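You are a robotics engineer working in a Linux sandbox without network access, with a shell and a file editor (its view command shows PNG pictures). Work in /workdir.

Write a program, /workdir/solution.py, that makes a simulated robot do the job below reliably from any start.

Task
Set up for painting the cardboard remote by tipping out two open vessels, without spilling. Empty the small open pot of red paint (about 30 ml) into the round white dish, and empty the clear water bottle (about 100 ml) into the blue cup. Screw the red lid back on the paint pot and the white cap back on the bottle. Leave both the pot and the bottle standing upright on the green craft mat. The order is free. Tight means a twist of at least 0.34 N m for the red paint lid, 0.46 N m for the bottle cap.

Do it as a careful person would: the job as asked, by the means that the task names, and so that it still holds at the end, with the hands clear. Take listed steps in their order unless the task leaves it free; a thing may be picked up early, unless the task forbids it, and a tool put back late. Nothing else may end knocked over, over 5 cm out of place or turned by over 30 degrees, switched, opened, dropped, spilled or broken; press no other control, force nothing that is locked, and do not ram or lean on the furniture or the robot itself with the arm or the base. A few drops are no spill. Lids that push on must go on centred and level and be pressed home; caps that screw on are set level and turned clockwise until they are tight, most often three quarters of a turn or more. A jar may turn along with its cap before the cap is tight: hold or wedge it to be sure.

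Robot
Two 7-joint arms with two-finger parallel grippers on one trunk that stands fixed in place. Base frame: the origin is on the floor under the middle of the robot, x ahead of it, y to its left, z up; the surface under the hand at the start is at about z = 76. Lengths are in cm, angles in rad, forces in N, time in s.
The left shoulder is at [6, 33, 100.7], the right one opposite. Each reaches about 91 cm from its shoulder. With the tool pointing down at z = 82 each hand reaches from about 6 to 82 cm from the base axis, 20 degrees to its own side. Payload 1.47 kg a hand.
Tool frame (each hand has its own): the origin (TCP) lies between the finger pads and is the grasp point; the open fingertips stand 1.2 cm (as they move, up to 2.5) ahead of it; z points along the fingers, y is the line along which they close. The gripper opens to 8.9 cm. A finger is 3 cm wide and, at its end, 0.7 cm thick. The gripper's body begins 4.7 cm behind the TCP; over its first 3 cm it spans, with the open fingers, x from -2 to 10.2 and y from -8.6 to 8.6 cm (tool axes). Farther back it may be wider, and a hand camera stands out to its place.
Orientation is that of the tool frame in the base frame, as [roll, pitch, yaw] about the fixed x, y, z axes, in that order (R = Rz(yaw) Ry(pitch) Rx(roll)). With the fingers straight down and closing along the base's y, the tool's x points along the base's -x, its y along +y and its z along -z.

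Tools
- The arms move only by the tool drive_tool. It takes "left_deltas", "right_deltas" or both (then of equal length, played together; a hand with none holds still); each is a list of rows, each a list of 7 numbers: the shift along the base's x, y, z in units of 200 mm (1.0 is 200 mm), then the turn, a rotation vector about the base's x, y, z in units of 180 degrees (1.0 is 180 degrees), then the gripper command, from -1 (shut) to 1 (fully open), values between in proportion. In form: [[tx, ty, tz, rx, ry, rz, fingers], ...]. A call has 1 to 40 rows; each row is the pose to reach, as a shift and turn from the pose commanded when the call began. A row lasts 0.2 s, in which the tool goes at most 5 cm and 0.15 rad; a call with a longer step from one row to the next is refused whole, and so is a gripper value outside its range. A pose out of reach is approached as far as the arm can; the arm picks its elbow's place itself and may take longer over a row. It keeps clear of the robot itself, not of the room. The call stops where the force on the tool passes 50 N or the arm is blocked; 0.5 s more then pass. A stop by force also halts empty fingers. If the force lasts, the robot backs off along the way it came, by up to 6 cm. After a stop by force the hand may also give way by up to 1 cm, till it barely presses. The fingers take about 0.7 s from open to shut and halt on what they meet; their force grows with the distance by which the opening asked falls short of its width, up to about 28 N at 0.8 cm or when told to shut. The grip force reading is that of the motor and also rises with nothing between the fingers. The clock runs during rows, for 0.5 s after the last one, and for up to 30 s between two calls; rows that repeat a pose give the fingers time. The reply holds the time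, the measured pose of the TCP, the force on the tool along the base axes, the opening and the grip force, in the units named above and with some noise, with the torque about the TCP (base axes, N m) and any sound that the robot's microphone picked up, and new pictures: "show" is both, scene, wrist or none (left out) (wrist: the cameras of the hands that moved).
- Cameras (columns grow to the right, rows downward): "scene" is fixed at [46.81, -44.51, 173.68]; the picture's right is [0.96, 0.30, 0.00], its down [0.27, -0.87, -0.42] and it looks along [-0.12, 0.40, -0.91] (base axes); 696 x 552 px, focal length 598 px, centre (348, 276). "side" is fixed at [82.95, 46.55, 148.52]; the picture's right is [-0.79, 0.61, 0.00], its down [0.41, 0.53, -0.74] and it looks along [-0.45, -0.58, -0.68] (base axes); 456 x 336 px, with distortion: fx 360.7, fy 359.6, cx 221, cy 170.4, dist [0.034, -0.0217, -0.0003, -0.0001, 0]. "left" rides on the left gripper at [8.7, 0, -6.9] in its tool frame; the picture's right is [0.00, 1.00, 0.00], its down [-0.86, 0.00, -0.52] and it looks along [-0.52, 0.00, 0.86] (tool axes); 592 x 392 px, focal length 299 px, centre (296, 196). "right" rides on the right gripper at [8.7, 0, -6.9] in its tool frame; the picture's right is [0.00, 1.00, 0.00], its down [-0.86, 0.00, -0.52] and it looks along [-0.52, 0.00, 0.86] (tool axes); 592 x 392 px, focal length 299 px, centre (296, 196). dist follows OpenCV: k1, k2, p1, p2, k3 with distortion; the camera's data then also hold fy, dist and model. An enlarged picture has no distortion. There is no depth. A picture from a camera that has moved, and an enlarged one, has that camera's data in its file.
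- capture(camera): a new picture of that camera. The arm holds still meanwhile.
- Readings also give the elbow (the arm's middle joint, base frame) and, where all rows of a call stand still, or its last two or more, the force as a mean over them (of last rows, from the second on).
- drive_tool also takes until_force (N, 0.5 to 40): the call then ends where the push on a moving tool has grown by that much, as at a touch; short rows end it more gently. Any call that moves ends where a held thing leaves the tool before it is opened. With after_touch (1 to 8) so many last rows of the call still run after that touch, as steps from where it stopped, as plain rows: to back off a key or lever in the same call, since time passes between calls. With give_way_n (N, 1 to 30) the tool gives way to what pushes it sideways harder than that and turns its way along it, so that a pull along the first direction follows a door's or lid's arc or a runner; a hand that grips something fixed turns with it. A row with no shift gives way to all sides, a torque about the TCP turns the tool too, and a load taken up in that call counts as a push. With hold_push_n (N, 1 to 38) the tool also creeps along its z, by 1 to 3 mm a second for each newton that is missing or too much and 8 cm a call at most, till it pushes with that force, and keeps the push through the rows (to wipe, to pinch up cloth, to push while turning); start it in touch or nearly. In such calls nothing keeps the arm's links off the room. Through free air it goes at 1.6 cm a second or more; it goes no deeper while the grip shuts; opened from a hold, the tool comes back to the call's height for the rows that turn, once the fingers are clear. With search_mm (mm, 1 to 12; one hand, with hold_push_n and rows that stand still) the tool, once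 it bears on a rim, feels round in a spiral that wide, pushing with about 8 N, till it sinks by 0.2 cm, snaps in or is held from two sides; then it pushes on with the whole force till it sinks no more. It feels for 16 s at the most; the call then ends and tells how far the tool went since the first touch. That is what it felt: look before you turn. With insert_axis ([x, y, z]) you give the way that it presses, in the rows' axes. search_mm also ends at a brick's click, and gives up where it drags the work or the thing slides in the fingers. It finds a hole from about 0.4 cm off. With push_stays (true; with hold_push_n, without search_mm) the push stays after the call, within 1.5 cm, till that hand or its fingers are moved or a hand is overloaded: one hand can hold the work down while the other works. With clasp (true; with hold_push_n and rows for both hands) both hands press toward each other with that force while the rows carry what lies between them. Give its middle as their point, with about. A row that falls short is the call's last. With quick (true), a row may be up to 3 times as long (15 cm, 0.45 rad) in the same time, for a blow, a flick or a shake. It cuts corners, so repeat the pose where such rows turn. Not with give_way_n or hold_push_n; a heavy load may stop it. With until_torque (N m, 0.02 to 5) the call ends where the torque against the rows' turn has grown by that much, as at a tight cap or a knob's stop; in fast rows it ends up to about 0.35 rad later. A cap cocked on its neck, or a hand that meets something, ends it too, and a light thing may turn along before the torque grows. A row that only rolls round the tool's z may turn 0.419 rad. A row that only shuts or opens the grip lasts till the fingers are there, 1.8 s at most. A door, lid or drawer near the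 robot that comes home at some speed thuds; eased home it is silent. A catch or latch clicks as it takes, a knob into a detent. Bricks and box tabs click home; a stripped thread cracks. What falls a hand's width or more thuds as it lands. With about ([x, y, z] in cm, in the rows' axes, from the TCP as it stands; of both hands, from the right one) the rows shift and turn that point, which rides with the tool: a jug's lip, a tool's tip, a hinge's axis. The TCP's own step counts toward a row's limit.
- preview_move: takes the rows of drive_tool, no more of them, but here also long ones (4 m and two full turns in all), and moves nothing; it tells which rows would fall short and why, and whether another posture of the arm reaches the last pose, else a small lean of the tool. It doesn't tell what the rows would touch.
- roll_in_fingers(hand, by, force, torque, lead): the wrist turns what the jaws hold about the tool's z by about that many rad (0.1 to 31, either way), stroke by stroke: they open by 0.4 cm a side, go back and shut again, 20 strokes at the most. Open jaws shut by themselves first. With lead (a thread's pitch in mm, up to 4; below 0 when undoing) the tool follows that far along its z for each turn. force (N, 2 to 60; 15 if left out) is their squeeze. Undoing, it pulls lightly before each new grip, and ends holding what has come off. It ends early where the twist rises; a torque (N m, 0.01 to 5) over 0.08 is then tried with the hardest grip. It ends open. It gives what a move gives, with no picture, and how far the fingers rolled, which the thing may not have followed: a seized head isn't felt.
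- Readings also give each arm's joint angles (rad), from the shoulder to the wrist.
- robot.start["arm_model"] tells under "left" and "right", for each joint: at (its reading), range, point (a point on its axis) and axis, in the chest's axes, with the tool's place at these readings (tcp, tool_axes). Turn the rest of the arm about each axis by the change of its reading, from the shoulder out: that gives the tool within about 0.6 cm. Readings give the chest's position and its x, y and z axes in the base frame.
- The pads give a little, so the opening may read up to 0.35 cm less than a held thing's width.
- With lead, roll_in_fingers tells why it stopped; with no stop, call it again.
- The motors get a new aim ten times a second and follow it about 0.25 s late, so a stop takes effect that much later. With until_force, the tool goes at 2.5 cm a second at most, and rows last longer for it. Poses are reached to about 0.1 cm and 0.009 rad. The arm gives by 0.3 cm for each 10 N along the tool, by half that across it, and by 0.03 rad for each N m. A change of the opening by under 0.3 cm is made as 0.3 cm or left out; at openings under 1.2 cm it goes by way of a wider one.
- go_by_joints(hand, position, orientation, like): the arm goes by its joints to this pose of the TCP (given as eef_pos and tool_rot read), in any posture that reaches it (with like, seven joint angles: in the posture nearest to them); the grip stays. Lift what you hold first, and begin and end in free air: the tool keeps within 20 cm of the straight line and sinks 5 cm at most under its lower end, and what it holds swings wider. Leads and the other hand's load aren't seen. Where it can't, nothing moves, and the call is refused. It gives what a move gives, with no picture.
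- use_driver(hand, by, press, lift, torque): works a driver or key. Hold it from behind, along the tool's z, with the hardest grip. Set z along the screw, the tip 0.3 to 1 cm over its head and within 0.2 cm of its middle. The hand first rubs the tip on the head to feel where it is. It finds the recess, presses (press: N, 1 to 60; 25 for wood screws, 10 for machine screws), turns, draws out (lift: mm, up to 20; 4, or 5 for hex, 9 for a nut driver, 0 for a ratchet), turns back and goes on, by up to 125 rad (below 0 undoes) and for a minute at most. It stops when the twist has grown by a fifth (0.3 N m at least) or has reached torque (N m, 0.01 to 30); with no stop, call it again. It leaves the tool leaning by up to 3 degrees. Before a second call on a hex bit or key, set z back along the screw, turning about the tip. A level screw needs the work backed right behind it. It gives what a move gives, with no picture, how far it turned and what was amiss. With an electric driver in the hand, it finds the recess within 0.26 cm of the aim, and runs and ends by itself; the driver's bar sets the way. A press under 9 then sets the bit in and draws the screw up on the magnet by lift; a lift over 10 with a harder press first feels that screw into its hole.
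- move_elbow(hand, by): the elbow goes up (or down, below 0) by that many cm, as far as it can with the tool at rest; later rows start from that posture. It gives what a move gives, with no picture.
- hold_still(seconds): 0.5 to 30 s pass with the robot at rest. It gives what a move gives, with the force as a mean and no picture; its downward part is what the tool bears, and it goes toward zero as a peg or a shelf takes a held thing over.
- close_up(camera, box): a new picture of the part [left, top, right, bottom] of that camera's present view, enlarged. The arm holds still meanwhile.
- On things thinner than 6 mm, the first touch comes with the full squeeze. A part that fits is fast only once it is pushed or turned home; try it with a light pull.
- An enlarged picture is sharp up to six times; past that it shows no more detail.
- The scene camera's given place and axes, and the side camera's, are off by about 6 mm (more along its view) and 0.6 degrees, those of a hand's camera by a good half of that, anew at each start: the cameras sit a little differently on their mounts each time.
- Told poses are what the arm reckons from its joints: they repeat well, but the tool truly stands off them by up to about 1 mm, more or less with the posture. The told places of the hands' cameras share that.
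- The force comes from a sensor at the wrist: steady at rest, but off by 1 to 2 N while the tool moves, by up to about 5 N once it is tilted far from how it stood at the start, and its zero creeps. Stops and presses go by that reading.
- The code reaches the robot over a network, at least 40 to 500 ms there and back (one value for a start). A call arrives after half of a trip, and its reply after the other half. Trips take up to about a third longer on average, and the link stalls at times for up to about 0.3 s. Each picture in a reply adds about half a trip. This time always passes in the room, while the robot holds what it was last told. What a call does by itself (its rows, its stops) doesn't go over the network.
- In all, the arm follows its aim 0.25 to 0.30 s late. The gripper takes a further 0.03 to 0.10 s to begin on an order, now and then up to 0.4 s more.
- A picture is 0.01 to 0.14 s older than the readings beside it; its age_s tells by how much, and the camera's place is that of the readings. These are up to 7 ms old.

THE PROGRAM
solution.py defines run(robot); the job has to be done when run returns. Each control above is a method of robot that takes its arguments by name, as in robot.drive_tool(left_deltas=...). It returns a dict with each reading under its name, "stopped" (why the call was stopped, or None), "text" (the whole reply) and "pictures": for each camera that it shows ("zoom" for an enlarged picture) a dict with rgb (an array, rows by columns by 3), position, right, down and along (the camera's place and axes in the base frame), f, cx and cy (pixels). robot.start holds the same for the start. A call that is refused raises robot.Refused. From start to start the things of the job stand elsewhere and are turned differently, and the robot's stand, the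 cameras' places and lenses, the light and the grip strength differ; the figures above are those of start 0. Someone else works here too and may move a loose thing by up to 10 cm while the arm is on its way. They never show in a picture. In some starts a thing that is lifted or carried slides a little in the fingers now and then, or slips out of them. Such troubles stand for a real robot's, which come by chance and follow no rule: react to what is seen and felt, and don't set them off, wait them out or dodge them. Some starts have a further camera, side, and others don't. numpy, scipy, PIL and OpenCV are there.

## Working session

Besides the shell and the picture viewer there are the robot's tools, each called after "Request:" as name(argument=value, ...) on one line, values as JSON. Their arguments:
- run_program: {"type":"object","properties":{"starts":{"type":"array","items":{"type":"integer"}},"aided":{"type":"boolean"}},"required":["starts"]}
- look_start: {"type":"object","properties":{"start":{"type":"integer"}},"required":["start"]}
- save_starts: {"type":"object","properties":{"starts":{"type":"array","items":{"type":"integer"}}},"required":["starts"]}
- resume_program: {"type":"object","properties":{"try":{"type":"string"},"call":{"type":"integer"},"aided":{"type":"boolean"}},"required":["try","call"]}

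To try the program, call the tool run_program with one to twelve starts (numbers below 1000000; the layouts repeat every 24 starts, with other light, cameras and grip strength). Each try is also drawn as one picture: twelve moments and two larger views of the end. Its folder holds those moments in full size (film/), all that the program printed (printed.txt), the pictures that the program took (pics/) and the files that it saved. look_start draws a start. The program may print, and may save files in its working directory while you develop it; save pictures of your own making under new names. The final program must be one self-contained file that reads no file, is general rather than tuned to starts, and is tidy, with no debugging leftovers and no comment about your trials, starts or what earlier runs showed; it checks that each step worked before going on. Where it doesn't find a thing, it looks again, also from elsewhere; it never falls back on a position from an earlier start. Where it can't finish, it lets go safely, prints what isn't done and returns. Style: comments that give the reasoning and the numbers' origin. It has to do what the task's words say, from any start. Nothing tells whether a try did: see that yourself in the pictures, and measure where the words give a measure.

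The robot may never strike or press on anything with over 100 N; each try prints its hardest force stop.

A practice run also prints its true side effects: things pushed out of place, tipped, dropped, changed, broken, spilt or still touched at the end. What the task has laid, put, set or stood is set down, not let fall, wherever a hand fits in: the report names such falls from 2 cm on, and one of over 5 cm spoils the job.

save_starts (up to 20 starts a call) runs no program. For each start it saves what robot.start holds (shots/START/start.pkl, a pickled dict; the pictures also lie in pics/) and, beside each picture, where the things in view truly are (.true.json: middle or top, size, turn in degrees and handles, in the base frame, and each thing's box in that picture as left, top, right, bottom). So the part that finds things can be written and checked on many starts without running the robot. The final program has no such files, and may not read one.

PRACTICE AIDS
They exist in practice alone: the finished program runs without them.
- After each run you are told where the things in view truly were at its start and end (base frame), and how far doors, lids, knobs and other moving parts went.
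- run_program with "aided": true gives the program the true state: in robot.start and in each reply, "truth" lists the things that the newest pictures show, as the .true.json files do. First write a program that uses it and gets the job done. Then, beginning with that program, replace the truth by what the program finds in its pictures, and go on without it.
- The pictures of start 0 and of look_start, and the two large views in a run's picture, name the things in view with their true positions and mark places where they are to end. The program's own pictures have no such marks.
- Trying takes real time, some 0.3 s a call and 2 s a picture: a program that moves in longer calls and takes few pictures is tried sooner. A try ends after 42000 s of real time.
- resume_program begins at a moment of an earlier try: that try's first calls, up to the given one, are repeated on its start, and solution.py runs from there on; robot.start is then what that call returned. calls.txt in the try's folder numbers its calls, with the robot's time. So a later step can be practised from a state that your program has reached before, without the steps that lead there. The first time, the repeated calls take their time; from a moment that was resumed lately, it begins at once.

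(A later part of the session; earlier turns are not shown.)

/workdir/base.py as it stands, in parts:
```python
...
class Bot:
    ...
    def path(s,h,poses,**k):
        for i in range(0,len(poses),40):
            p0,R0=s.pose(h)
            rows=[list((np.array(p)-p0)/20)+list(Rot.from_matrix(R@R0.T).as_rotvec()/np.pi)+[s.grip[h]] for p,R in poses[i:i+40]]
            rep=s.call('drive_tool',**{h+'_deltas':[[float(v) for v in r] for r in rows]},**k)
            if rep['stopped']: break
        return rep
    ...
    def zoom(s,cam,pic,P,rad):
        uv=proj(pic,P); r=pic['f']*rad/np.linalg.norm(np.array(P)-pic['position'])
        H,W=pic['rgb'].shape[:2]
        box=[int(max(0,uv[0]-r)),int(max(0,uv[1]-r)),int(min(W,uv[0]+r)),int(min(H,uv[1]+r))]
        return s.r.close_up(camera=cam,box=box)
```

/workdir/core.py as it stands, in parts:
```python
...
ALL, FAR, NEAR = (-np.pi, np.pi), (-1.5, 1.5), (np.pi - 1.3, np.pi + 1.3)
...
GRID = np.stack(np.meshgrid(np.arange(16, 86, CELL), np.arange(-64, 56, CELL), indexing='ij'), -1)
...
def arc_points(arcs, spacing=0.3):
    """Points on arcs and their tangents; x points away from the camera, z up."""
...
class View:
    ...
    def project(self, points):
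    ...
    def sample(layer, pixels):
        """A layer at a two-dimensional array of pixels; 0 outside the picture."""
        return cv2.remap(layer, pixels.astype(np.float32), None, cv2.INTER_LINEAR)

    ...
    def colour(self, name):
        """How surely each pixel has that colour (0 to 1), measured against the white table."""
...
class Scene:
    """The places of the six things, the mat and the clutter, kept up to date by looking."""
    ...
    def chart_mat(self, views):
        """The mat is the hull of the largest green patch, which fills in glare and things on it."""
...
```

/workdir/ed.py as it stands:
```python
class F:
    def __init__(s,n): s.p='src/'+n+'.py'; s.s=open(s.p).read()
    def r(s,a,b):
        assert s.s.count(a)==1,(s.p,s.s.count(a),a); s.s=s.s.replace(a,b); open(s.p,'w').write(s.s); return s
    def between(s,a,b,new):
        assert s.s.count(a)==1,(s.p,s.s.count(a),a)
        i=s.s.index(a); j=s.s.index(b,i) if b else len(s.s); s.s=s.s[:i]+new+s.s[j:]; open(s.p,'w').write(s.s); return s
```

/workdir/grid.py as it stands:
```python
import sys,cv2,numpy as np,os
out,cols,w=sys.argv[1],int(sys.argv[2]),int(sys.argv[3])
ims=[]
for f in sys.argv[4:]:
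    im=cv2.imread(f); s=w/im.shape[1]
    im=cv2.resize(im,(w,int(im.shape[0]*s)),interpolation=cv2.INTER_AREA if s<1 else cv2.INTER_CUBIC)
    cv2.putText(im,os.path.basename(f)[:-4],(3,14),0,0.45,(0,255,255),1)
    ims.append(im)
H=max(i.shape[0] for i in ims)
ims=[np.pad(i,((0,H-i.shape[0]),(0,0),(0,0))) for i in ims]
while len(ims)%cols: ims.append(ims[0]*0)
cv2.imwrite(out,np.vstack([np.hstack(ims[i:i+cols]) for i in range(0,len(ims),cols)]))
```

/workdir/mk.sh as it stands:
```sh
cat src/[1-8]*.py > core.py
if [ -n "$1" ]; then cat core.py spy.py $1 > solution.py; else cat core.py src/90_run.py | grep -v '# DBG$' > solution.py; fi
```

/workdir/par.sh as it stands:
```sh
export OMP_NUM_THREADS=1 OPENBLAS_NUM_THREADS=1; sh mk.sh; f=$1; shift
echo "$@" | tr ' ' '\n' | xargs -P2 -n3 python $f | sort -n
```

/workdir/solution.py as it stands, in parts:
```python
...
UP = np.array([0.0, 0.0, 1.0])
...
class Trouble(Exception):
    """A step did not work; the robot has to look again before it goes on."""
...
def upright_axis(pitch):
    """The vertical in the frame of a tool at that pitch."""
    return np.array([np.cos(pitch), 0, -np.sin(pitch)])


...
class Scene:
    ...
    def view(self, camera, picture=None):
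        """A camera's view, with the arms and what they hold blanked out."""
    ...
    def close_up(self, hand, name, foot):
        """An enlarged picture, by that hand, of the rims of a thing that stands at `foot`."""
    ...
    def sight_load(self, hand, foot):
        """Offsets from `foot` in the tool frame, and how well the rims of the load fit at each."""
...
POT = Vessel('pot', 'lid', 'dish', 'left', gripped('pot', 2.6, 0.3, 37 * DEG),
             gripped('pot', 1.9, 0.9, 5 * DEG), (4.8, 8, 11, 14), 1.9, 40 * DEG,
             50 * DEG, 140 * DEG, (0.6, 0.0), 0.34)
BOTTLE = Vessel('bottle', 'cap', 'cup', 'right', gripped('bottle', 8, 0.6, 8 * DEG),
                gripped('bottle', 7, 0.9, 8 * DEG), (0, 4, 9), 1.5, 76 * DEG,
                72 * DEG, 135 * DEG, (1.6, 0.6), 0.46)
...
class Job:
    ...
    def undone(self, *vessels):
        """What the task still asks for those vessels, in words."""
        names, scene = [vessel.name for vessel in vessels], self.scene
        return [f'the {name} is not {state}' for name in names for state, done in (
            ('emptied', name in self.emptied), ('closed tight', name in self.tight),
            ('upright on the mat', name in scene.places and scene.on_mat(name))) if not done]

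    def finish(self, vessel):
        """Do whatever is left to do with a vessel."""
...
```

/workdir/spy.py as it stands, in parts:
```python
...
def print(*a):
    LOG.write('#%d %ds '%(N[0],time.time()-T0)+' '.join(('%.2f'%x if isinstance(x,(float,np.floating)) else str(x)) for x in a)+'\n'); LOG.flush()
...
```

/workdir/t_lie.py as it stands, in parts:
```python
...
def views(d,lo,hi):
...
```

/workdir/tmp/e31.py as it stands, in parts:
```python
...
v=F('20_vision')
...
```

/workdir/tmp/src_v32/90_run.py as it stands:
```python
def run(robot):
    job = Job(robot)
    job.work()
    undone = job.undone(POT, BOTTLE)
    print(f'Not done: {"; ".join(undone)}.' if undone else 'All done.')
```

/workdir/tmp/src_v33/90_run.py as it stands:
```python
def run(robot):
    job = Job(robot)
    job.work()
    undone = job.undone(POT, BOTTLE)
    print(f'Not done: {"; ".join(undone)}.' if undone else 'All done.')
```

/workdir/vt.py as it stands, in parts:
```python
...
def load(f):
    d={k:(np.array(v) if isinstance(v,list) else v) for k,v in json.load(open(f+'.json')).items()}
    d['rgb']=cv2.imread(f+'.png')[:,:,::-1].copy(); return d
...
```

```bash
cd /workdir && ls runs | tail -14 && cat t_sl.py t_m.py && cat runs/033_start92/printed.txt | head -30 && ls runs/033_start92 runs/033_start92/pics | head -80; cat ends.py
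```

```text
032_start90
032_start91
033_start100
033_start101
033_start102
033_start111
033_start92
033_start93
033_start94
033_start95
033_start96
033_start97
033_start98
033_start99
from t_lie import *
import os,types,pickle
np.set_printoptions(precision=2,suppress=True,linewidth=200)
def lone(d):
    fs=[f[:-4] for f in sorted(glob.glob(d+'/pics/*.png'))]; nm=[os.path.basename(f).split('_') for f in fs]
    return [(f,c) for f,(n,c),(n2,c2) in zip(fs,nm,nm[1:]) if c in SIDE and c2=='scene' and int(n2)==int(n)+1 and int(n)>22]
def sight(d,f,c,load,foot):
    p=vt.load(f); v0=View(vt.load(d+'/pics/000_'+c)); px=v0.project(at_height(GRID[30:100,40:240],TABLE)); W=np.median(v0.sample(v0.log,px)[v0.sample(v0.clear,px)>.99],0)
    A=np.array([[0,1,0],*CAMERA_AXES]); T=np.array([p['right'],p['down'],p['along']]).T@A
    hand=types.SimpleNamespace(name=c,load=load,tool=T,position=np.array(p['position'])-T@CAMERA)
    s=Scene.__new__(Scene); s.white={c:W}; s.shapes=dict(SHAPES); s.link=types.SimpleNamespace(robot=types.SimpleNamespace(capture=lambda camera:{'pictures':{camera:p}}))
    return s.sight_load(hand,foot)
def pitch(f): return np.degrees(np.arcsin(-vt.load(f)['along'][2]))-31
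if __name__=='__main__':
  ims=[]
  for d in sys.argv[1:]:
    L=lone(d)
    for v in (POT,BOTTLE):
        M=[(f,c) for f,c in L if abs(pitch(f)-v.grip.pitch/DEG)<3][:2]
        o,fit=sight(d,*M[0],v.grip,v.grip.foot); i=np.argmax(fit-.06*(o**2).sum(1)); b=o[i]; g=fit[i]
        o,fit=sight(d,*M[1],v.grip,v.grip.foot+b); r=np.linalg.norm(o,axis=1); i=fit.argmax()
        print(d[-3:],v.name,'grip %.2f zero %.2f near %.2f best %.2f'%(g,fit[r<.13].max(),fit[r<.6].max(),fit[i]),o[i])
from t_lie import *
import json,os
from t_sl import lone,pitch
LAY=json.load(open('layouts.json')); R=[]
for d in sorted(glob.glob('runs/03[123]_*')):
    s=Scene.__new__(Scene); s.mat=None; V=views(d,1,22); s.chart_mat(V); A=s.mat>0
    last=max(int(os.path.basename(f).split('_')[0]) for f in glob.glob(d+'/pics/*scene.png'))
    s.mat=None; s.chart_mat(views(d,last,999)); B=s.mat>0
    # paint in the dish, seen by the pouring hand after the pour
    z=min(int(os.path.basename(f).split('_')[0]) for f in glob.glob(d+'/pics/*zoom.png')); v=views(d,z+1,z+1)[0]
    foot=np.r_[LAY[str(int(d.split('start')[1])%24)]['dish'],76]
    red=[v.sample(v.colour('red'),v.project(foot+arc_points([(r,h,ALL) for r in (.6,1.2,1.8)])[None,:,:3])).mean() for h in (1,2)]
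    R.append((int(d.split('start')[1]),(B&~A).sum()/B.sum(),*red))
print(np.round(R,2).T.tolist())
Looking again: the cap has slid in the right hand.
Looking again: the cap has slid in the right hand.
All done.
runs/033_start92:
calls.txt
film
film.png
pics
printed.txt
solution.py

runs/033_start92/pics:
000_left.json
000_left.png
000_right.json
000_right.png
000_scene.json
000_scene.png
000_side.json
000_side.png
008_left.json
008_left.png
010_left.json
010_left.png
014_right.json
014_right.png
017_right.json
017_right.png
019_scene.json
019_scene.png
020_right.json
020_right.png
021_left.json
021_left.png
022_side.json
022_side.png
025_scene.json
025_scene.png
026_right.json
026_right.png
027_left.json
027_left.png
028_side.json
028_side.png
030_scene.json
030_scene.png
031_right.json
031_right.png
032_left.json
032_left.png
033_side.json
033_side.png
035_scene.json
035_scene.png
036_right.json
036_right.png
037_left.json
037_left.png
038_side.json
038_side.png
041_left.json
041_left.png
042_scene.json
042_scene.png
043_right.json
043_right.png
044_left.json
044_left.png
045_side.json
045_side.png
048_left.json
048_left.png
049_scene.json
049_scene.png
050_right.json
050_right.png
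051_left.json
051_left.png
052_side.json
052_side.png
073_zoom.json
073_zoom.png
074_left.json
import sys,cv2,numpy as np
ims=[]
for d in sys.argv[1:]:
    f=cv2.imread(d+'/film.png'); im=np.hstack([f[690:980,150:540],f[610:900,760:1150]]).copy(); cv2.putText(im,d.split('start')[1],(5,25),0,.9,(0,0,255),2); ims.append(im)
while len(ims)%2: ims.append(ims[0]*0)
cv2.imwrite('tmp/g.png',np.vstack([np.hstack(ims[i:i+2]) for i in range(0,len(ims),2)]))
```

```bash
cd /workdir && python ends.py runs/033_* && cat fake.py | head -120
```

```text
import core; from core import *
import pickle,sys,time,json
np.set_printoptions(precision=2,suppress=True,linewidth=220)
LAY=json.load(open('layouts.json'))
class Fake:
    class Refused(Exception): pass
    def __init__(s,n):
        s.start=pickle.load(open(f'shots/{n}/start.pkl','rb')); s.now=dict(s.start); s.A={h:Arm(s.start,h) for h in SIDE}; s.t=0
        for h in SIDE: s.set(h,np.array(s.start[h+'_joint angles']))
        s.start=dict(s.now)
    def set(s,h,q):
        p,R,_,_=s.A[h].forward(q[None]); s.now.update({h+'_joint angles':q,h+'_eef_pos':p[0],h+'_tool_rot':Rotation.from_matrix(R[0]).as_euler('xyz'),'stopped':None})
    def ik(s,h,q,p,R,n):
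        A=s.A[h]
        for _ in range(n):
            pp,RR,J,_=A.forward(q[None]); J=J[0]; e=np.r_[(p-pp[0])/20,Rotation.from_matrix(R@RR[0].T).as_rotvec()]
            if np.linalg.norm(e)<1e-4: break
            q=np.clip(q+J.T@np.linalg.solve(J@J.T+1e-3*np.eye(6),e),A.low,A.high)
        return q
    def drive_tool(s,**k):
        h='left' if 'left_deltas' in k else 'right'; rows=np.array(k[h+'_deltas']); q=s.now[h+'_joint angles']; p,R,_,_=s.A[h].forward(q[None])
        d=np.diff(np.vstack([np.zeros(7),rows]),axis=0)
        if np.linalg.norm(d[:,:3],axis=1).max()>.25: raise s.Refused('step')
        stop=k.get('until_force') in (4,2.5)
        for r in rows[:-4] if stop else rows: q=s.ik(h,q,p[0]+r[:3]*20,Rotation.from_rotvec(r[3:6]*np.pi).as_matrix()@R[0],6)
        s.set(h,q); s.t+=.2*len(rows)+.7; s.now['stopped']='as was asked' if stop else None; s.now[h+'_torque']=[0,0,1e3]
        if rows[-1,6]>-1: s.now[h+'_finger_gap']=(rows[-1,6]+1)/2*OPEN
        return dict(s.now)
    def go_by_joints(s,hand,position,orientation,like):
        s.set(hand,s.ik(hand,np.array(like),np.array(position),Rotation.from_euler('xyz',orientation).as_matrix(),20)); s.t+=3; return dict(s.now)
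    def hold_still(s,seconds): s.t+=seconds; return dict(s.now)
def setup(n,rng=None):
    W={k:np.array(v) for k,v in LAY[str(n)].items()}; out=[]
    if rng is not None:
        names=['pot','bottle','cup','dish','lid','cap']; k=rng.choice(names)
        for _ in range(100):
            a=rng.uniform(0,6.3); p=W[k]+rng.uniform(5,10)*np.array([np.cos(a),np.sin(a)])
            if p[0]>min(W[o][0] for o in names)-2 and all(np.linalg.norm(p-W[o])>SHAPES[o].radius+SHAPES[k].radius+2.5 for o in names if o!=k) and not(p[0]>W['mat'][0]-14): W[k]=p; out.append('%s->%s'%(k,p.round())); break
    def init(s,link,hands):
        s.link,s.hands=link,hands; s.shapes={k:SHAPES[k] for k in list(SHAPES)[:6]}; s.places={k:W[k] for k in s.shapes}; s.weights={}; s.fallen={}
        d=np.abs(GRID-W['mat']); s.mat=np.maximum(0,np.minimum(11-d[...,0],15-d[...,1]))
        box=lambda c,h:np.linalg.norm(np.maximum(np.abs(GRID-LAY[str(n)]['lid']-[32.1,-15.9]-c)-h,0),axis=-1)
        s.clutter=np.minimum(box([-1.6,23.6],[8.5,6]),box([-5,-45],[5,8]))
    Scene.__init__=init; Scene.survey=lambda s:None; Scene.notice_moves=lambda s,w=None:False; Scene.view=lambda s,c:None
    def grasp(s,load): s.fingers(0); s.link.now[s.name+'_finger_gap']=s.link.robot.now[s.name+'_finger_gap']=2*SHAPES[load.name].radius; s.load=load
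    Hand.grasp=grasp; tw=[0]
    def feel(s,times=1): tw[0]+=.3; return np.array([[0,0,tw[0]],[0,0,tw[0]]])
    Hand.feel=feel; Job.note_grip=Job.follow_slide=lambda s,h,*a:False; Job.drained=lambda *a:True; Job.sight_twice=lambda s,h,name,foot,opp:(h.drive(opp),(foot,False))[1]
    core.print=lambda *a:out.append('!!'+a[0][14:]) if a[0].startswith('Looking') else None if a[0]=='plan spot' else None
    return out
ORIG={}
def spy(out):
    def w(obj,name,f):
        o=ORIG.setdefault(name,getattr(obj,name))
        def g(*a,**k): r=o(*a,**k); x=f(r,*a); x and out.append(x); return r
        setattr(obj,name,g)
    w(Planner,'pour',lambda r,s,v,l,re:'%s %s %.2f h%d/%d'%(v.name,s.hand.name[0],r[0],r[1].key[3]/DEG,r[3][0,3]/DEG) if len(re)>1 else 'z%.0f/%.2f'%(r[2][10,2],r[0]))
    w(Job,'deliver',lambda r,s,h,p:'dz%.0f'%p[10,2])
    w(Planner,'top_grasp',lambda r,*a:'top %.2f t%d'%(r[0],r[3]) if r[0]<.7 or not r[3] else 0)
    w(core,'plan_hold',lambda r,v,h,sc,*a:'hold %.2f l%s |'%(r[0],r[1]) if v.cap not in sc.shapes else 0)
if __name__=='__main__':
    for n in map(int,sys.argv[1:]):
        out=setup(n%24,np.random.default_rng(n) if n>=24 else None); spy(out); t=time.time(); r=Fake(n%24); job=Job(r)
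        try: job.work()
        except NotImplementedError: out.append('HELD')
        print(n,'OK' if not job.undone(POT,BOTTLE) else 'FAIL',' '.join(out)[:230],'%.0fs/%.0f'%(time.time()-t,r.t),flush=True)
```

View /workdir/tmp/g.png

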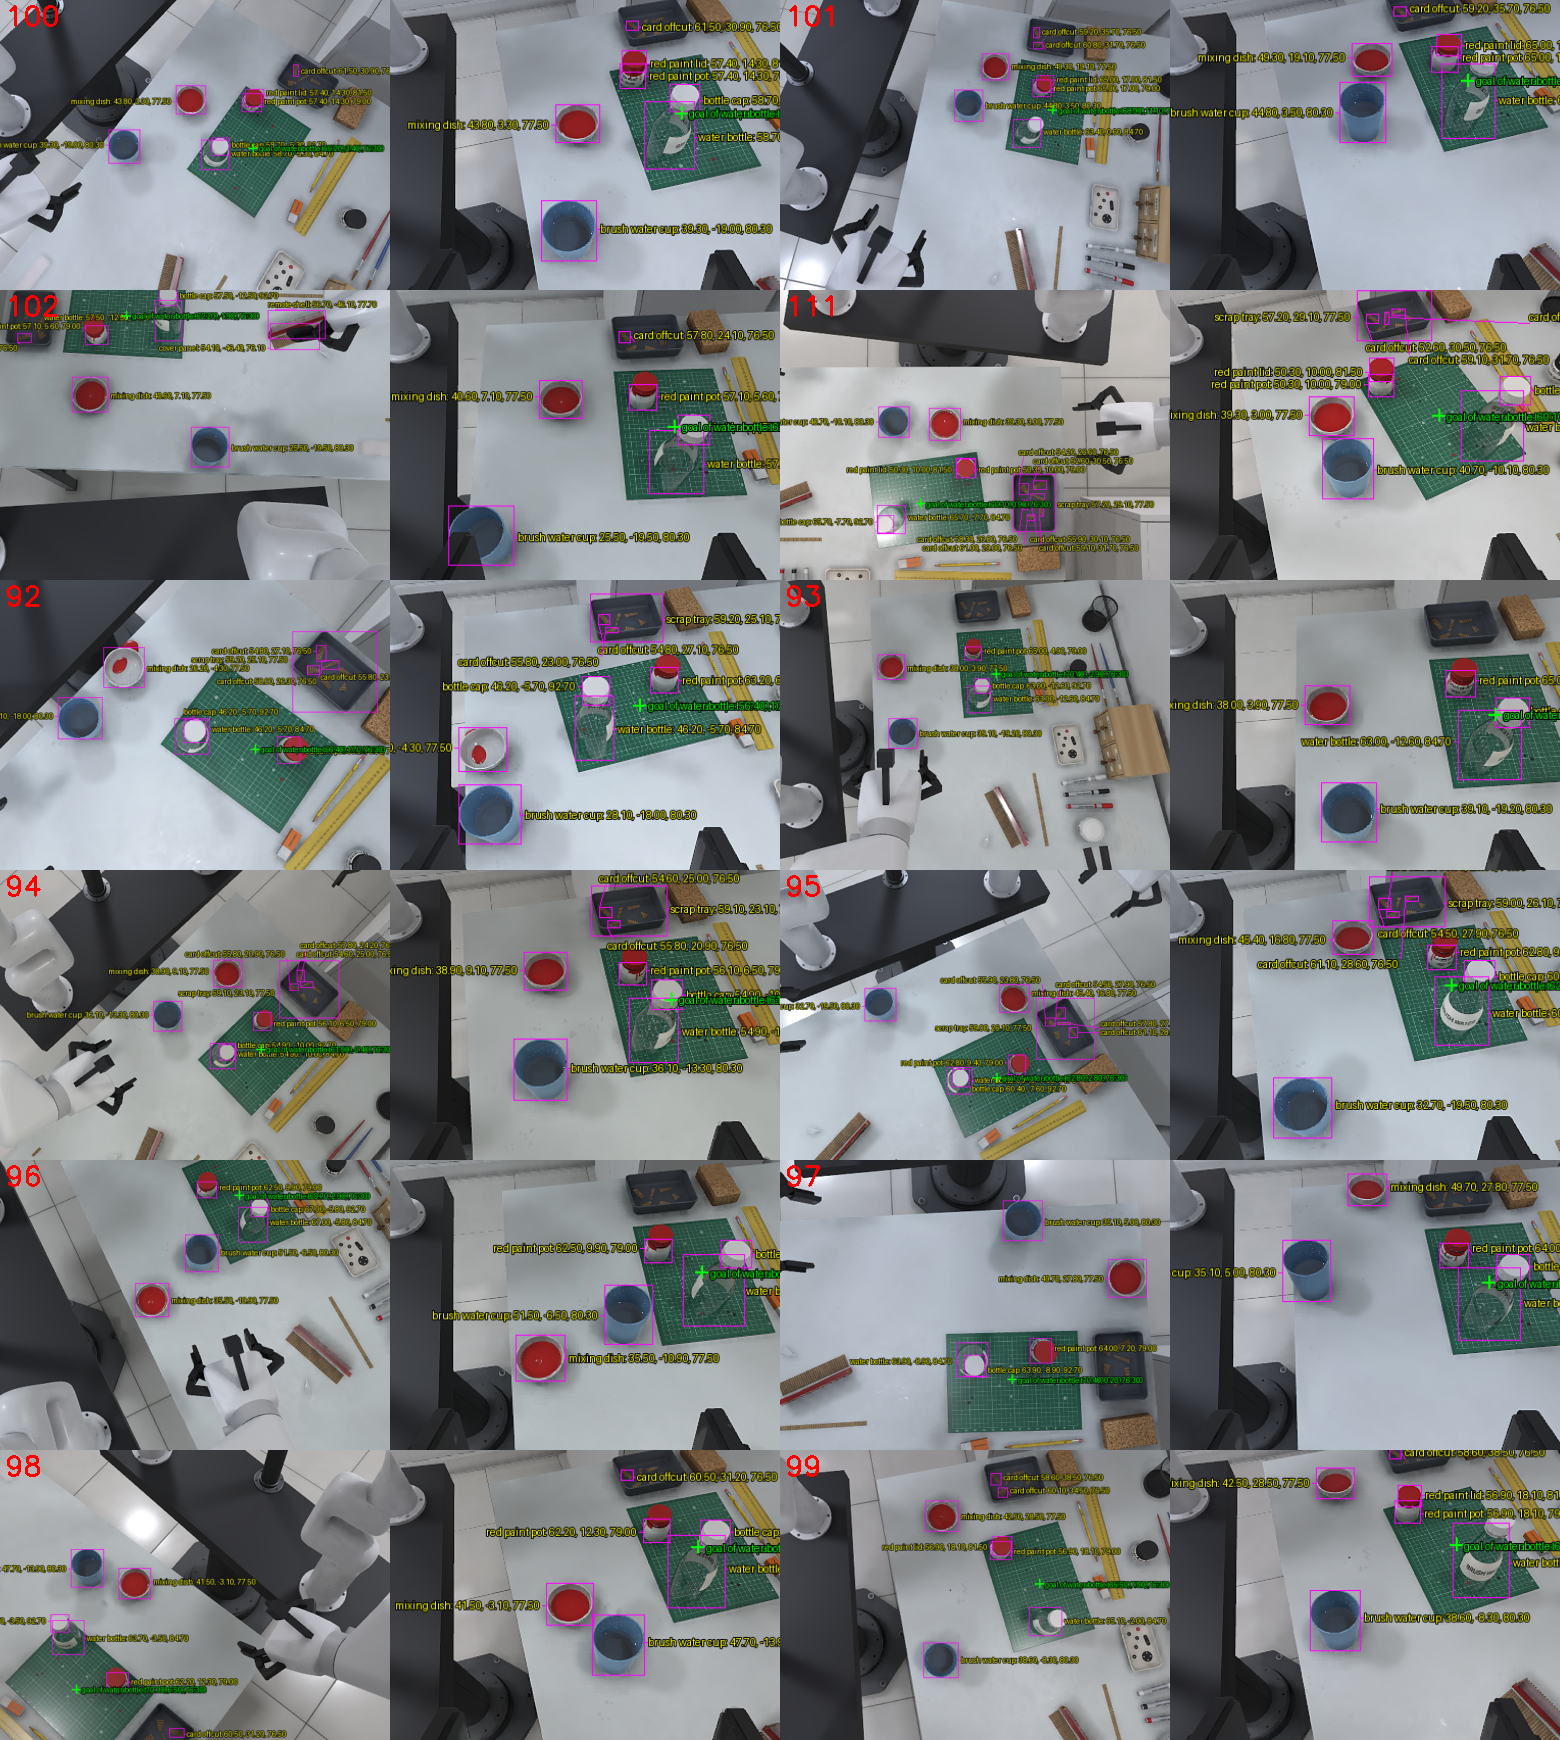

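```bash
cd /workdir && python grid.py tmp/h.png 3 592 runs/033_start92/pics/041_left.png runs/033_start92/pics/048_left.png runs/033_start92/pics/074_left.png && sed -n 38,78p runs/033_start92/calls.txt | cut -c1-220; cat t_lie.py | head -30
```

```text
38 58.5 s capture
39 58.6 s capture
40 58.7 s capture
41 65.2 s drive_tool
42 65.2 s capture
43 65.5 s capture
44 65.6 s capture
45 65.7 s capture
46 65.8 s capture
47 68.0 s hold_still
48 69.0 s hold_still
49 70.0 s hold_still
50 73.9 s drive_tool
51 81.7 s drive_tool
52 89.5 s drive_tool
53 97.3 s drive_tool
54 101.2 s drive_tool
55 105.8 s hold_still
56 113.6 s drive_tool
57 115.6 s drive_tool
58 116.7 s hold_still
59 117.7 s hold_still
60 118.8 s hold_still
61 118.8 s close_up
62 118.9 s capture
63 119.2 s capture
64 119.3 s capture
65 119.4 s capture
66 119.5 s capture
67 125.0 s drive_tool
68 126.1 s drive_tool
69 127.3 s drive_tool
70 129.2 s drive_tool
71 131.4 s drive_tool
72 133.3 s go_by_joints
73 134.6 s drive_tool
74 138.3 s drive_tool
75 138.4 s capture
76 138.5 s capture
77 138.6 s capture
78 138.6 s capture
import sys,time,glob,vt
from core import *
def views(d,lo,hi):
    out=[]
    for f in sorted(glob.glob(d+'/pics/*.png')):
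        n,c=f[:-4].split('/')[-1].split('_')
        if lo<=int(n)<=hi and c!='zoom':
            v0=View(vt.load(d+'/pics/000_'+c)); px=v0.project(at_height(GRID[30:100,40:240],TABLE)); W=np.median(v0.sample(v0.log,px)[v0.sample(v0.clear,px)>.99],0)
            v=View(vt.load(f[:-4]),W,c in('scene','side'))
            if not v.fixed: v.clear[250:,:190]=0; v.clear[250:,400:]=0
            out.append(v)
    return out
if __name__=='__main__':
  for d,lo,hi,c in (('runs/022_start45',248,279,(78.7,-8.5)),('runs/019_start29',454,466,(63.2,-2.2))):
    V=views(d,lo,hi); st=np.arange(-12,12.1,.4); xy=np.stack(np.meshgrid(st,st,indexing='ij'),-1)+c
    for near in (0,1):
        sh=SHAPES['bottle']; t=time.time(); R=[]
        sh=sh._replace(arcs=[(1.85,14.8,ALL),(3.2,5.5,ALL),(2.8,10,ALL)]+near*[(3.1,0,NEAR),(1.6,16.8,NEAR)],tints=[(2.2,6.5,ALL),(2,9,ALL)],usual=.3)
        for a in np.arange(0,360,6):
            ax=np.array([np.cos(a*DEG),np.sin(a*DEG),0])
            fit=evidence(V,sh._replace(axis=ax),at_height(xy,79.5)-8.4*ax)[0]; R.append((fit.max(),a,*(peak(fit,xy)-c)))
        R.sort(reverse=True); print(d,len(V),near,'%.0fs'%(time.time()-t),np.round(R[:2],2).tolist(),[np.round(r,2).tolist() for r in R if abs(wrapped((r[1]-R[0][1])*DEG))>.5][:2])
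```

View /workdir/tmp/h.png

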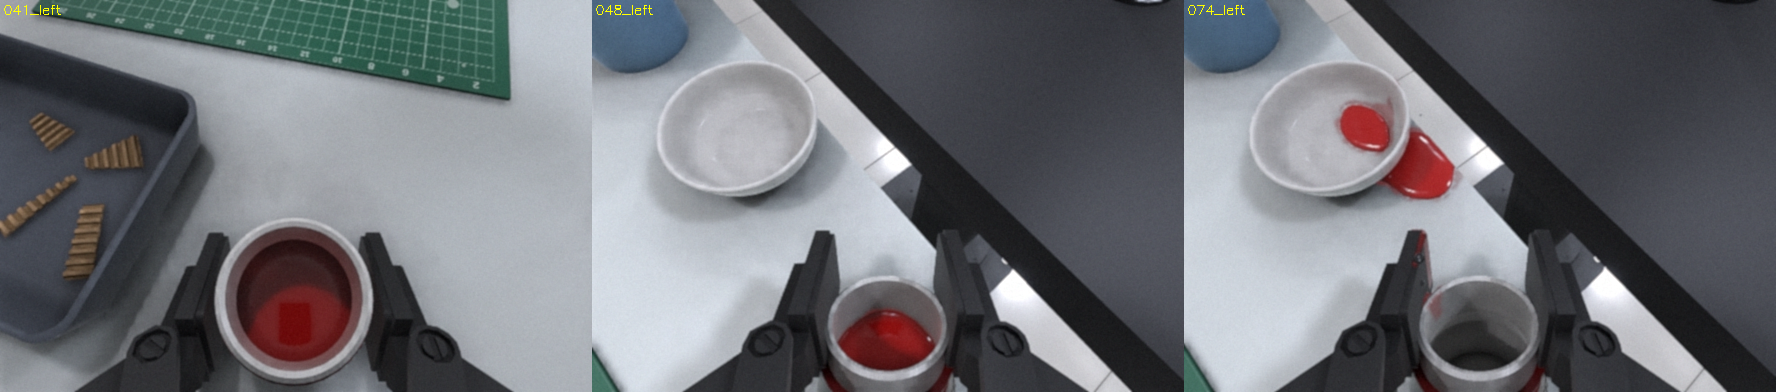

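```bash
cd /workdir && cat > t_m.py <<'E'
from t_lie import *
import json,os
LAY=json.load(open('layouts.json'))
for d in sorted(glob.glob('runs/03[123]_*')):
    num=lambda f:int(os.path.basename(f).split('_')[0])
    s=Scene.__new__(Scene); s.mat=None; V=views(d,1,22); s.chart_mat(V); A=s.mat>0
    last=max(num(f) for f in glob.glob(d+'/pics/*scene.png'))
    s.mat=None; s.chart_mat(views(d,last,999)); B=s.mat>0
    z=min(num(f) for f in glob.glob(d+'/pics/*zoom.png')); W=views(d,z+1,z+8)
    foot=np.r_[LAY[str(int(d.split('start')[1])%24)]['dish'],76]
    F=views(d,last-14,999)
    red=lambda v:v.sample(v.colour('red'),v.project(foot+arc_points([(r,1,ALL) for r in (.8,1.6,2.4)])[None,:,:3])).mean()
    print(d[-3:],'%.3f'%((B&~A).sum()/B.sum()),'end',np.round([red(v) for v in F],2))
E
python t_m.py
```

```text
t68 0.005 end [1.   0.91 1.   0.77 1.   1.   0.93 0.88]
t69 0.002 end [0.98 1.   1.   0.66 1.   1.   1.   0.99]
t70 0.021 end [1.   1.   1.   0.39 1.   0.99 1.   0.85]
t71 0.004 end [1.   1.   1.   1.   1.   0.76 0.89 1.  ]
t72 0.014 end [1.   0.   1.   1.   1.   0.95 0.98 0.91]
t73 0.006 end [1.   1.   1.   1.   0.91 0.83 1.   1.  ]
t74 0.000 end [1.   1.   1.   1.   1.   1.   1.   0.71]
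t75 0.007 end [1.   0.97 0.95 0.89 0.91 0.88 1.   1.  ]
t76 0.024 end [0.99 1.   1.   1.   0.92 1.   1.   1.  ]
t77 0.004 end [1.   1.   1.   1.   0.98 0.92 0.67 1.  ]
t78 0.010 end [0.99 1.   1.   0.11 1.   0.92 1.   0.9 ]
t79 0.009 end [1.   1.   1.   1.   1.   0.76 0.9  0.91]
t80 0.003 end [1.   0.06 1.   1.   0.9  1.   1.   0.  ]
t81 0.000 end [1.   1.   1.   1.   1.   0.88 0.99 1.  ]
t82 0.001 end [0.87 1.   1.   1.   0.87 0.97 1.   0.85]
t83 0.003 end [0.93 1.   1.   1.   1.   1.   1.   0.6 ]
t84 0.002 end [1.   0.19 0.75 0.6  1.   0.44 1.   1.  ]
t85 0.014 end [1.   1.   0.91 0.78 1.   0.77 1.   0.97]
t86 0.010 end [1.   0.98 1.   0.23 1.   0.93 0.99 0.89]
t87 0.007 end [1.   0.99 1.   0.88 1.   1.   1.   1.  ]
t88 0.014 end [1.   0.89 1.   1.   1.   1.   1.   0.98]
t89 0.001 end [1.   1.   1.   1.   1.   0.92 0.53 1.  ]
t90 0.011 end [0.98 0.92 0.97 0.98 1.   1.   0.99 1.  ]
t91 0.006 end [1.   1.   1.   1.   0.91 0.83 1.   1.  ]
100 0.012 end [1.   1.   1.   1.   1.   1.   1.   0.48]
101 0.004 end [1.   1.   1.   0.93 0.98 0.97 0.62 0.88]
102 0.000 end [1.   1.   1.   0.23 1.   1.   1.   1.  ]
111 0.006 end [1.   1.   1.   0.99 0.87 1.   1.   1.  ]
t92 0.139 end [0.36 0.37 0.36 0.34 0.15 0.27 0.33 0.  ]
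t93 0.006 end [1.   0.95 1.   0.76 0.98 1.   1.   0.98]
t94 0.006 end [1.   1.   1.   0.06 1.   0.92 1.   1.  ]
t95 0.014 end [1.   1.   0.99 0.92 1.   0.91 0.86 1.  ]
t96 0.010 end [0.98 0.   1.   1.   1.   1.   0.99 0.93]
t97 0.005 end [1.   1.   0.89 0.84 1.   0.61 1.   0.63]
t98 0.003 end [1.   1.   1.   0.99 1.   1.   1.   0.62]
t99 0.005 end [1.   1.   0.99 0.93 1.   0.85 1.   0.92]
```

```bash
cd /workdir && cat > t_m2.py <<'E'
from t_lie import *
import os
d='runs/033_start92'
num=lambda f:int(os.path.basename(f).split('_')[0])
for f in sorted(glob.glob(d+'/pics/*scene.png'))[:14]:
    n=num(f); s=Scene.__new__(Scene); s.mat=None; s.chart_mat(views(d,n,n)[-1:] if n else views(d,0,0)[2:3]); B=s.mat>0
    print(n,B.sum(),GRID[B].min(0),GRID[B].max(0))
E
python t_m2.py; python grid.py tmp/h.png 3 696 runs/033_start92/pics/019_scene.png $(ls runs/033_start92/pics/*scene.png | sed -n 8,9p)
```

```text
0 4101 [36.8 -9.2] [67.6 14.8]
19 4101 [36.8 -9.2] [67.6 14.8]
25 4100 [36.8 -9.2] [67.6 14.8]
30 4092 [36.8 -9.2] [67.6 14.4]
35 4094 [36.8 -9.2] [67.6 14.4]
42 4095 [36.8 -9.2] [67.6 14.4]
49 4102 [36.4 -9.2] [67.6 14.8]
75 4102 [36.4 -9.2] [67.6 14.8]
89 4018 [ 40.  -10.4] [70.8 13.2]
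105 4019 [ 40.  -10.4] [70.8 13.2]
112 3986 [ 40.  -10.4] [70.4 13.2]
118 4013 [ 40.  -10.4] [70.8 13.2]
164 4017 [ 40.  -10.4] [70.8 13.2]
169 4019 [ 40.  -10.4] [70.8 13.2]
```

```bash
cd /workdir && cat spy.py | head -60; grep -h -B2 "in hand" runs/031_start68/log.txt | cut -c1-250 | head -40
```

```text
import sys,time
np.set_printoptions(precision=2,suppress=True,linewidth=220)
NAMES={'pot':'red paint pot','lid':'red paint lid','dish':'mixing dish','bottle':'water bottle','cap':'bottle cap','cup':'brush water cup','mat':'green craft mat'}
LOG=open('log.txt','w'); N=[0]; TM={}; T0=time.time()
def print(*a):
    LOG.write('#%d %ds '%(N[0],time.time()-T0)+' '.join(('%.2f'%x if isinstance(x,(float,np.floating)) else str(x)) for x in a)+'\n'); LOG.flush()
class Spy:
    def __init__(s,r):
        s.r=r; s.start=r.start; s.Refused=r.Refused; s.prev={}; s.T={}; s.note(r.start)
    def note(s,rep):
        for t in rep.get('truth',[]):
            k=[k for k in NAMES if NAMES[k]==t['name'] and 'centre' in t]
            if not k: continue
            k=k[0]; s.T[k]=t; c=np.array(t['centre']); st=('world',c,t['tilt'])
            for h in ('left','right'):
                p,R=np.array(rep[h+'_eef_pos']),Rotation.from_euler('xyz',rep[h+'_tool_rot']).as_matrix()
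                if rep[h+'_grasp_force']>10 and np.linalg.norm(c-p)<3.5: st=(h,R.T@(c-p),t['tilt'])
            o=s.prev.get(k)
            if o is None or o[0]!=st[0] or np.linalg.norm(o[1]-st[1])>.25:
                if o is not None: print('   true',k,o[0],o[1],'->',st[0],st[1],'tilt',st[2],'yaw',t['yaw'])
                s.prev[k]=st
    def __getattr__(s,name):
        def f(**k):
            t=time.time(); rep=getattr(s.r,name)(**k); N[0]+=1; TM[name]=TM.get(name,0)+time.time()-t
            if 'left_eef_pos' in rep: s.note(rep)
            if rep['stopped'] and 'as was asked' not in rep['stopped']: print('   STOP',rep['stopped'])
            for l in rep['text'].splitlines():
                if 'sound' in l or 'hear' in l: print('  ',l)
            return rep
        return f
def watch(cls,name,show):
    f=getattr(cls,name)
    def g(self,*a,**k):
        r=f(self,*a,**k); show(self,r,*a); return r
    setattr(cls,name,g)
def errs(sc):
    T=sc.link.robot.T
    return ' '.join('%s %.1f'%(k,np.linalg.norm(p-T[k]['centre'][:2])) if k in T else '%s %s'%(k,p.round(1)) for k,p in sc.places.items())
watch(Scene,'survey',lambda s,r:print('survey',errs(s),'mat area',int((s.mat>0).sum()*CELL**2),'real',int(time.time()-T0)))
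watch(Scene,'notice_moves',lambda s,r,w=None:print('changed',w,r,errs(s)) if r else 0)
watch(Planner,'pour',lambda s,r,*a:print('plan pour',r[0],'heads',r[1].key[3]/DEG,r[3][0,3]/DEG))
watch(Planner,'top_grasp',lambda s,r,*a:print('plan top',r[0],r[1]))

_pl=Hand._play
def _play(self,*a):
    try: return _pl(self,*a)
    except Trouble as t:
        if isinstance(t,FellShort): print('   SHORT',self.q,self.position,a[0][-1],self.reading('contact_force'),[l for l in self.link.now['text'].splitlines() if ':' not in l[:22]][:3])
        raise
Hand._play=_play
watch(Job,'deliver',lambda s,r,h,p:print('plan delivered at z',p[8,2],'to',p[-1]))
#33 129s wanted pot 0.98 3.30 0.98
#35 136s    true pot world [45.1 26.3 78.7] -> left [0.15 0.01 0.32] tilt 1 yaw -95.00
#36 138s in hand pot [-0.08  0.08 -0.24] 0.68
#40 146s plan pour 0.96 heads -80.00 -130.00
#42 161s in hand pot [0. 0. 0.] 0.72 0.72
--
#60 1464s lighter 0.57
#61 1466s red 0.10
#62 1468s in hand pot [0.32 0.   0.56] 0.69 0.15
--
#85 1602s    true lid left [0.08 0.03 1.94] -> world [29.1 16.7 76.6] tilt 0 yaw -90.00
#87 1612s    true lid world [29.1 16.7 76.6] -> left [-0.12  0.03  1.92] tilt 0 yaw -90.00
#88 1613s in hand lid [-0.16  0.16 -0.24] 0.94
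#98 1649s wanted pot 1.32 2.84 1.32
#101 1669s sight pot [41.89  9.16 76.3 ] [42.28  9.92 76.3 ] [42.73  9.83 76.3 ] 1.01 1.01 0.94 0.95
#103 1675s in hand lid [ 0.   -0.08  0.  ] 0.78 0.78
--
#148 1999s wanted bottle 0.90 2.70 0.90
#150 2008s    true bottle world [ 41.3 -15.2  84.4] -> right [ 0.37 -0.01  0.85] tilt 0 yaw 165.00
#151 2009s in hand bottle [ 0.04 -0.08  0.88] 0.62
#155 2019s plan pour 0.94 heads 90.00 160.00
#157 2037s in hand bottle [-0.09  0.   -0.07] 0.61 0.61
#161 2046s wanted cup 1.13 1.98 1.13
#173 2522s lighter 0.93
#174 2524s in hand bottle [-0.1   0.08 -0.15] 0.65 0.51
--
#197 2617s    true cap right [-0.11 -0.01  1.82] -> world [ 51.9 -23.4  76.8] tilt 0 yaw -90.00
#199 2626s    true cap world [ 51.9 -23.4  76.8] -> right [0.   0.02 1.81] tilt 0 yaw -90.00
#200 2628s in hand cap [-0.4   0.    0.24] 0.41
--
#212 2676s    true cap right [0.   0.02 1.81] -> right [-0.06 -0.07  1.02] tilt 1 yaw 119.00
#213 2678s sight bottle [43.89 -4.83 76.3 ] [43.4  -4.57 76.3 ] [44.13 -4.54 76.3 ] 0.99 0.99 0.74 0.76
#215 2684s in hand cap [ 0.   -0.08 -0.88] 0.43 0.06
--
#252 2836s    true cap right [-0.02 -0.    1.82] -> world [ 50.4 -28.2  76.8] tilt 0 yaw 88.00
#254 2845s    true cap world [ 50.4 -28.2  76.8] -> right [-0.04 -0.02  1.82] tilt 0 yaw 88.00
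#255 2846s in hand cap [-0.24  0.    0.16] 0.41
#265 2889s wanted bottle 0.89 2.84 0.89
#268 2909s sight bottle [43.55 -4.85 76.3 ] [43.4  -4.54 76.3 ] [44.15 -4.53 76.3 ] 0.99 0.99 0.78 0.76
#270 2915s in hand cap [-0.08 -0.08 -0.08] 0.44 0.43
```

```bash
cd /workdir && cat > t_ra.py <<'E'
import glob,re,collections,numpy as np
R=collections.defaultdict(list)
for f in sorted(glob.glob('runs/03[01]_*/log.txt')+glob.glob('runs/029_*/log.txt')):
    g=None;k=0
    for l in open(f):
        m=re.search(r'in hand (\w+) \[(.*)\] (.*)',l)
        if not m: continue
        v=list(map(float,m[3].split()))
        if len(v)==1: g=v[0];k=0
        else:
            k+=1
            if v[0]<.1+1.3*v[1]: R[m[1],min(k,2)].append(round(v[0]/g,2))
for k in sorted(R): print(k,len(R[k]),sorted(R[k])[:8])
E
python t_ra.py
```

```text
('bottle', 1) 25 [0.9, 0.92, 0.94, 0.95, 0.95, 0.97, 0.97, 0.98]
('bottle', 2) 26 [0.83, 0.87, 0.88, 0.88, 0.9, 0.91, 0.92, 0.92]
('cap', 1) 24 [0.9, 0.91, 0.92, 0.95, 0.95, 1.0, 1.04, 1.06]
('lid', 1) 24 [0.77, 0.8, 0.81, 0.81, 0.82, 0.83, 0.83, 0.83]
('pot', 1) 29 [0.81, 0.83, 0.83, 0.84, 0.84, 0.86, 0.88, 0.88]
('pot', 2) 21 [0.72, 0.76, 0.79, 0.8, 0.8, 0.8, 0.81, 0.82]
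```

```bash
cd /workdir && cat > tmp/e34.py <<'E'
import sys; sys.path.insert(0,'.')
from ed import F
j=F('60_job')
j.r("""        self.bias = None                     # how far off a hand's camera sees the load
""","""        self.flaws = []                      # what went amiss and cannot be mended, in words
        self.grip = None                     # of the newest grasp: the camera's bias, fit and gap
""")
j.r("for rounds_left in range(11, -1, -1):","for rounds_left in range(12, -1, -1):")
j.r("""                for vessel in sorted(waiting, key=lambda v: self.mishaps[v.name] // 2):
                    self.finish(vessel)
""","""                vessel = min(waiting, key=lambda v: self.mishaps[v.name] // 2)
                self.finish(vessel)
""")
j.between("        self.bias = offsets[np.argmax","    # -- what has slipped out",'''        bias = offsets[np.argmax(fit - 0.06 * (offsets ** 2).sum(1))]
        self.grip = bias, fit.max(), hand.gap
        print('in hand', hand.load.name, bias, fit.max())  # DBG

    def follow_slide(self, hand, most=np.inf):
        """Bring the place of an upright load in the hand up to date. True if it has slid.

        After a slide of more than `most` the grip is not to be trusted: the load is put back.
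        """
        (bias, first_fit, first_gap), axis = self.grip, upright_axis(hand.load.pitch)
        offsets, fit = self.scene.sight_load(hand, hand.load.foot + bias)
        # One camera tells distance poorly, so of two like fits the slide straight down is taken.
        best = np.argmax(fit - 0.1 * np.linalg.norm(np.cross(offsets, axis), axis=1))
        print('in hand', hand.load.name, offsets[best], fit[best], fit[np.linalg.norm(offsets, axis=1) < 0.13].max())  # DBG
        print('grip', hand.load.name, 'gap', hand.gap - first_gap, 'ratio', fit[best] / first_fit)  # DBG
        # The background changes on the way, so only a fit that differs by a third counts.
        shifted = fit[best] > 0.1 + 1.3 * fit[np.linalg.norm(offsets, axis=1) < 0.13].max()
        if hand.gap < first_gap - 0.6 or not shifted and fit[best] < 0.65 * first_fit:
            slide = -2 * axis                # it leans or hangs by its neck, nearly on the table
        elif shifted:
            slide = offsets[best]
        else:
            return False
        print('SLID', slide)  # DBG
        hand.load = hand.load._replace(foot=hand.load.foot + slide * [1, 0, 1])
        if np.linalg.norm(slide) > most:
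            raise Trouble(f'the {hand.load.name} has slid in the {hand.name} hand')
        return True

''')
j.between("            print(f'The {vessel.name} was tipped twice","    # -- closing",'''            self.flaws.append(f'the {vessel.name} was tipped twice but may not be empty')
        self.emptied.add(vessel.name)
        if vessel is POT and not self.scene.paint_in_dish():
            self.flaws.append('the paint has missed the dish')

    def drained(self, hand, lighter):
        """100 ml of water weigh 1 N. The paint is too light to feel, but it shows in the pot."""
        print('lighter', lighter)  # DBG
        if hand.load.name == 'bottle':
            return lighter > 0.4
        foot = hand.position + hand.tool @ hand.load.foot
        return self.scene.close_up(hand, 'pot', foot).redness(foot + 2 * UP) < 0.4

''')
F('20_vision').r('''    @cached_property
    def edges''','''    def redness(self, middle):
        """The red part of a level disc as wide as the pot's mouth."""
        disc = middle + arc_points([(radius, 0, ALL) for radius in (0.6, 1.2, 1.8)])[None, :, :3]
        print('red', self.sample(self.colour('red'), self.project(disc)).mean())  # DBG
        return self.sample(self.colour('red'), self.project(disc)).mean()

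    @cached_property
    def edges''')
F('40_scene').r('''    def put(self, name, xy):''','''    def paint_in_dish(self):
        """Whether some camera sees the dish's floor covered, as 30 ml do to a depth of 1 cm."""
        surface = self.foot('dish') + UP
        return any(self.view(camera).redness(surface) > 0.7 for camera in self.white)

    def put(self, name, xy):''')
F('90_run').r("undone = job.undone(POT, BOTTLE)","undone = job.undone(POT, BOTTLE) + job.flaws")
E
python tmp/e34.py && sed -i 's/Scene.view=lambda s,c:None/Scene.view=lambda s,c:None; Scene.paint_in_dish=lambda s:True/' fake.py && sh mk.sh && awk 'length>100' solution.py && python -m pyflakes solution.py 2>&1 | head; sh par.sh fake.py $(seq 0 11) | cut -c1-150
```

```text
python3.13: No module named pyflakes
0 OK pot l 0.91 h-59/-115 z81/0.91 dz81 hold 0.81 l4.8 | bottle r 0.89 h70/145 z87/0.90 dz90 hold 0.88 l4 | 8s/343
1 OK pot l 0.70 h-100/-100 z84/0.77 dz84 hold 0.84 l4.8 | bottle r 0.91 h110/160 z87/0.96 dz87 hold 0.75 l0 | 7s/349
2 OK pot l 0.94 h-90/-130 z81/0.94 dz81 hold 0.81 l4.8 | bottle r 0.91 h90/160 z87/0.95 dz90 hold 0.89 l4 | 6s/345
3 OK pot l 0.95 h-59/-130 z81/0.96 dz84 top 0.95 t0 hold 0.81 l4.8 | bottle r 0.90 h59/160 z87/0.91 dz87 hold 0.95 l0 | 6s/346
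4 OK pot l 0.96 h-70/-130 z81/0.97 dz81 hold 0.85 l8 | bottle r 0.71 h40/160 z95/0.71 !! there is no room on the mat to close the bottle. dz87 dz87 ho
5 OK pot l 0.94 h-119/-145 z82/0.96 dz84 hold 0.86 l4.8 | bottle r 0.90 h80/160 z87/0.95 dz87 hold 0.90 l4 | 6s/357
6 OK pot l 0.72 h50/20 z82/0.80 dz84 hold 0.87 l4.8 | bottle r -0.03 h110/160 bottle l 0.83 h-110/-160 z90/0.83 dz87 hold 0.91 l0 | 9s/347
7 OK pot l 0.94 h-90/-145 z81/0.95 dz84 hold 0.87 l4.8 | bottle r 0.92 h50/160 z87/0.93 dz90 hold 0.87 l4 | 7s/351
8 OK pot l 0.80 h10/-10 z81/0.83 dz81 hold 0.87 l4.8 | bottle r 0.92 h70/160 z87/0.94 dz90 hold 0.88 l4 | 10s/348
9 OK pot l 0.86 h-80/-130 z81/0.87 dz90 hold 0.87 l4.8 | bottle r 0.93 h140/160 z87/0.98 dz87 hold 0.89 l4 | 6s/351
10 OK pot l 0.79 h-70/-145 z82/0.79 dz82 hold 0.87 l4.8 | bottle r 0.93 h150/160 z87/0.99 dz87 hold 0.91 l0 | 4s/346
11 OK pot l 0.97 h-90/-130 z81/0.98 dz84 hold 0.88 l4.8 | bottle r 0.91 h40/160 z87/0.93 dz87 hold 0.87 l4 | 6s/351
```

```bash
cd /workdir && cat dbg.py && sed -i 's/job.undone(POT, *BOTTLE)/job.undone(POT,BOTTLE)+job.flaws/' dbg.py && sh mk.sh dbg.py && tail -12 solution.py
```

```text
def run(robot):
    job=Job(Spy(robot))
    job.work(); print('undone',job.undone(POT,BOTTLE),{k:int(v) for k,v in TM.items()},'cpu',int(time.process_time()))

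_pl=Hand._play
def _play(self,*a):
    try: return _pl(self,*a)
    except Trouble as t:
        if isinstance(t,FellShort): print('   SHORT',self.q,self.position,a[0][-1],self.reading('contact_force'),[l for l in self.link.now['text'].splitlines() if ':' not in l[:22]][:3])
        raise
Hand._play=_play
watch(Job,'deliver',lambda s,r,h,p:print('plan delivered at z',p[8,2],'to',p[-1]))
def run(robot):
    job=Job(Spy(robot))
    job.work(); print('undone',job.undone(POT,BOTTLE)+job.flaws,{k:int(v) for k,v in TM.items()},'cpu',int(time.process_time()))
```

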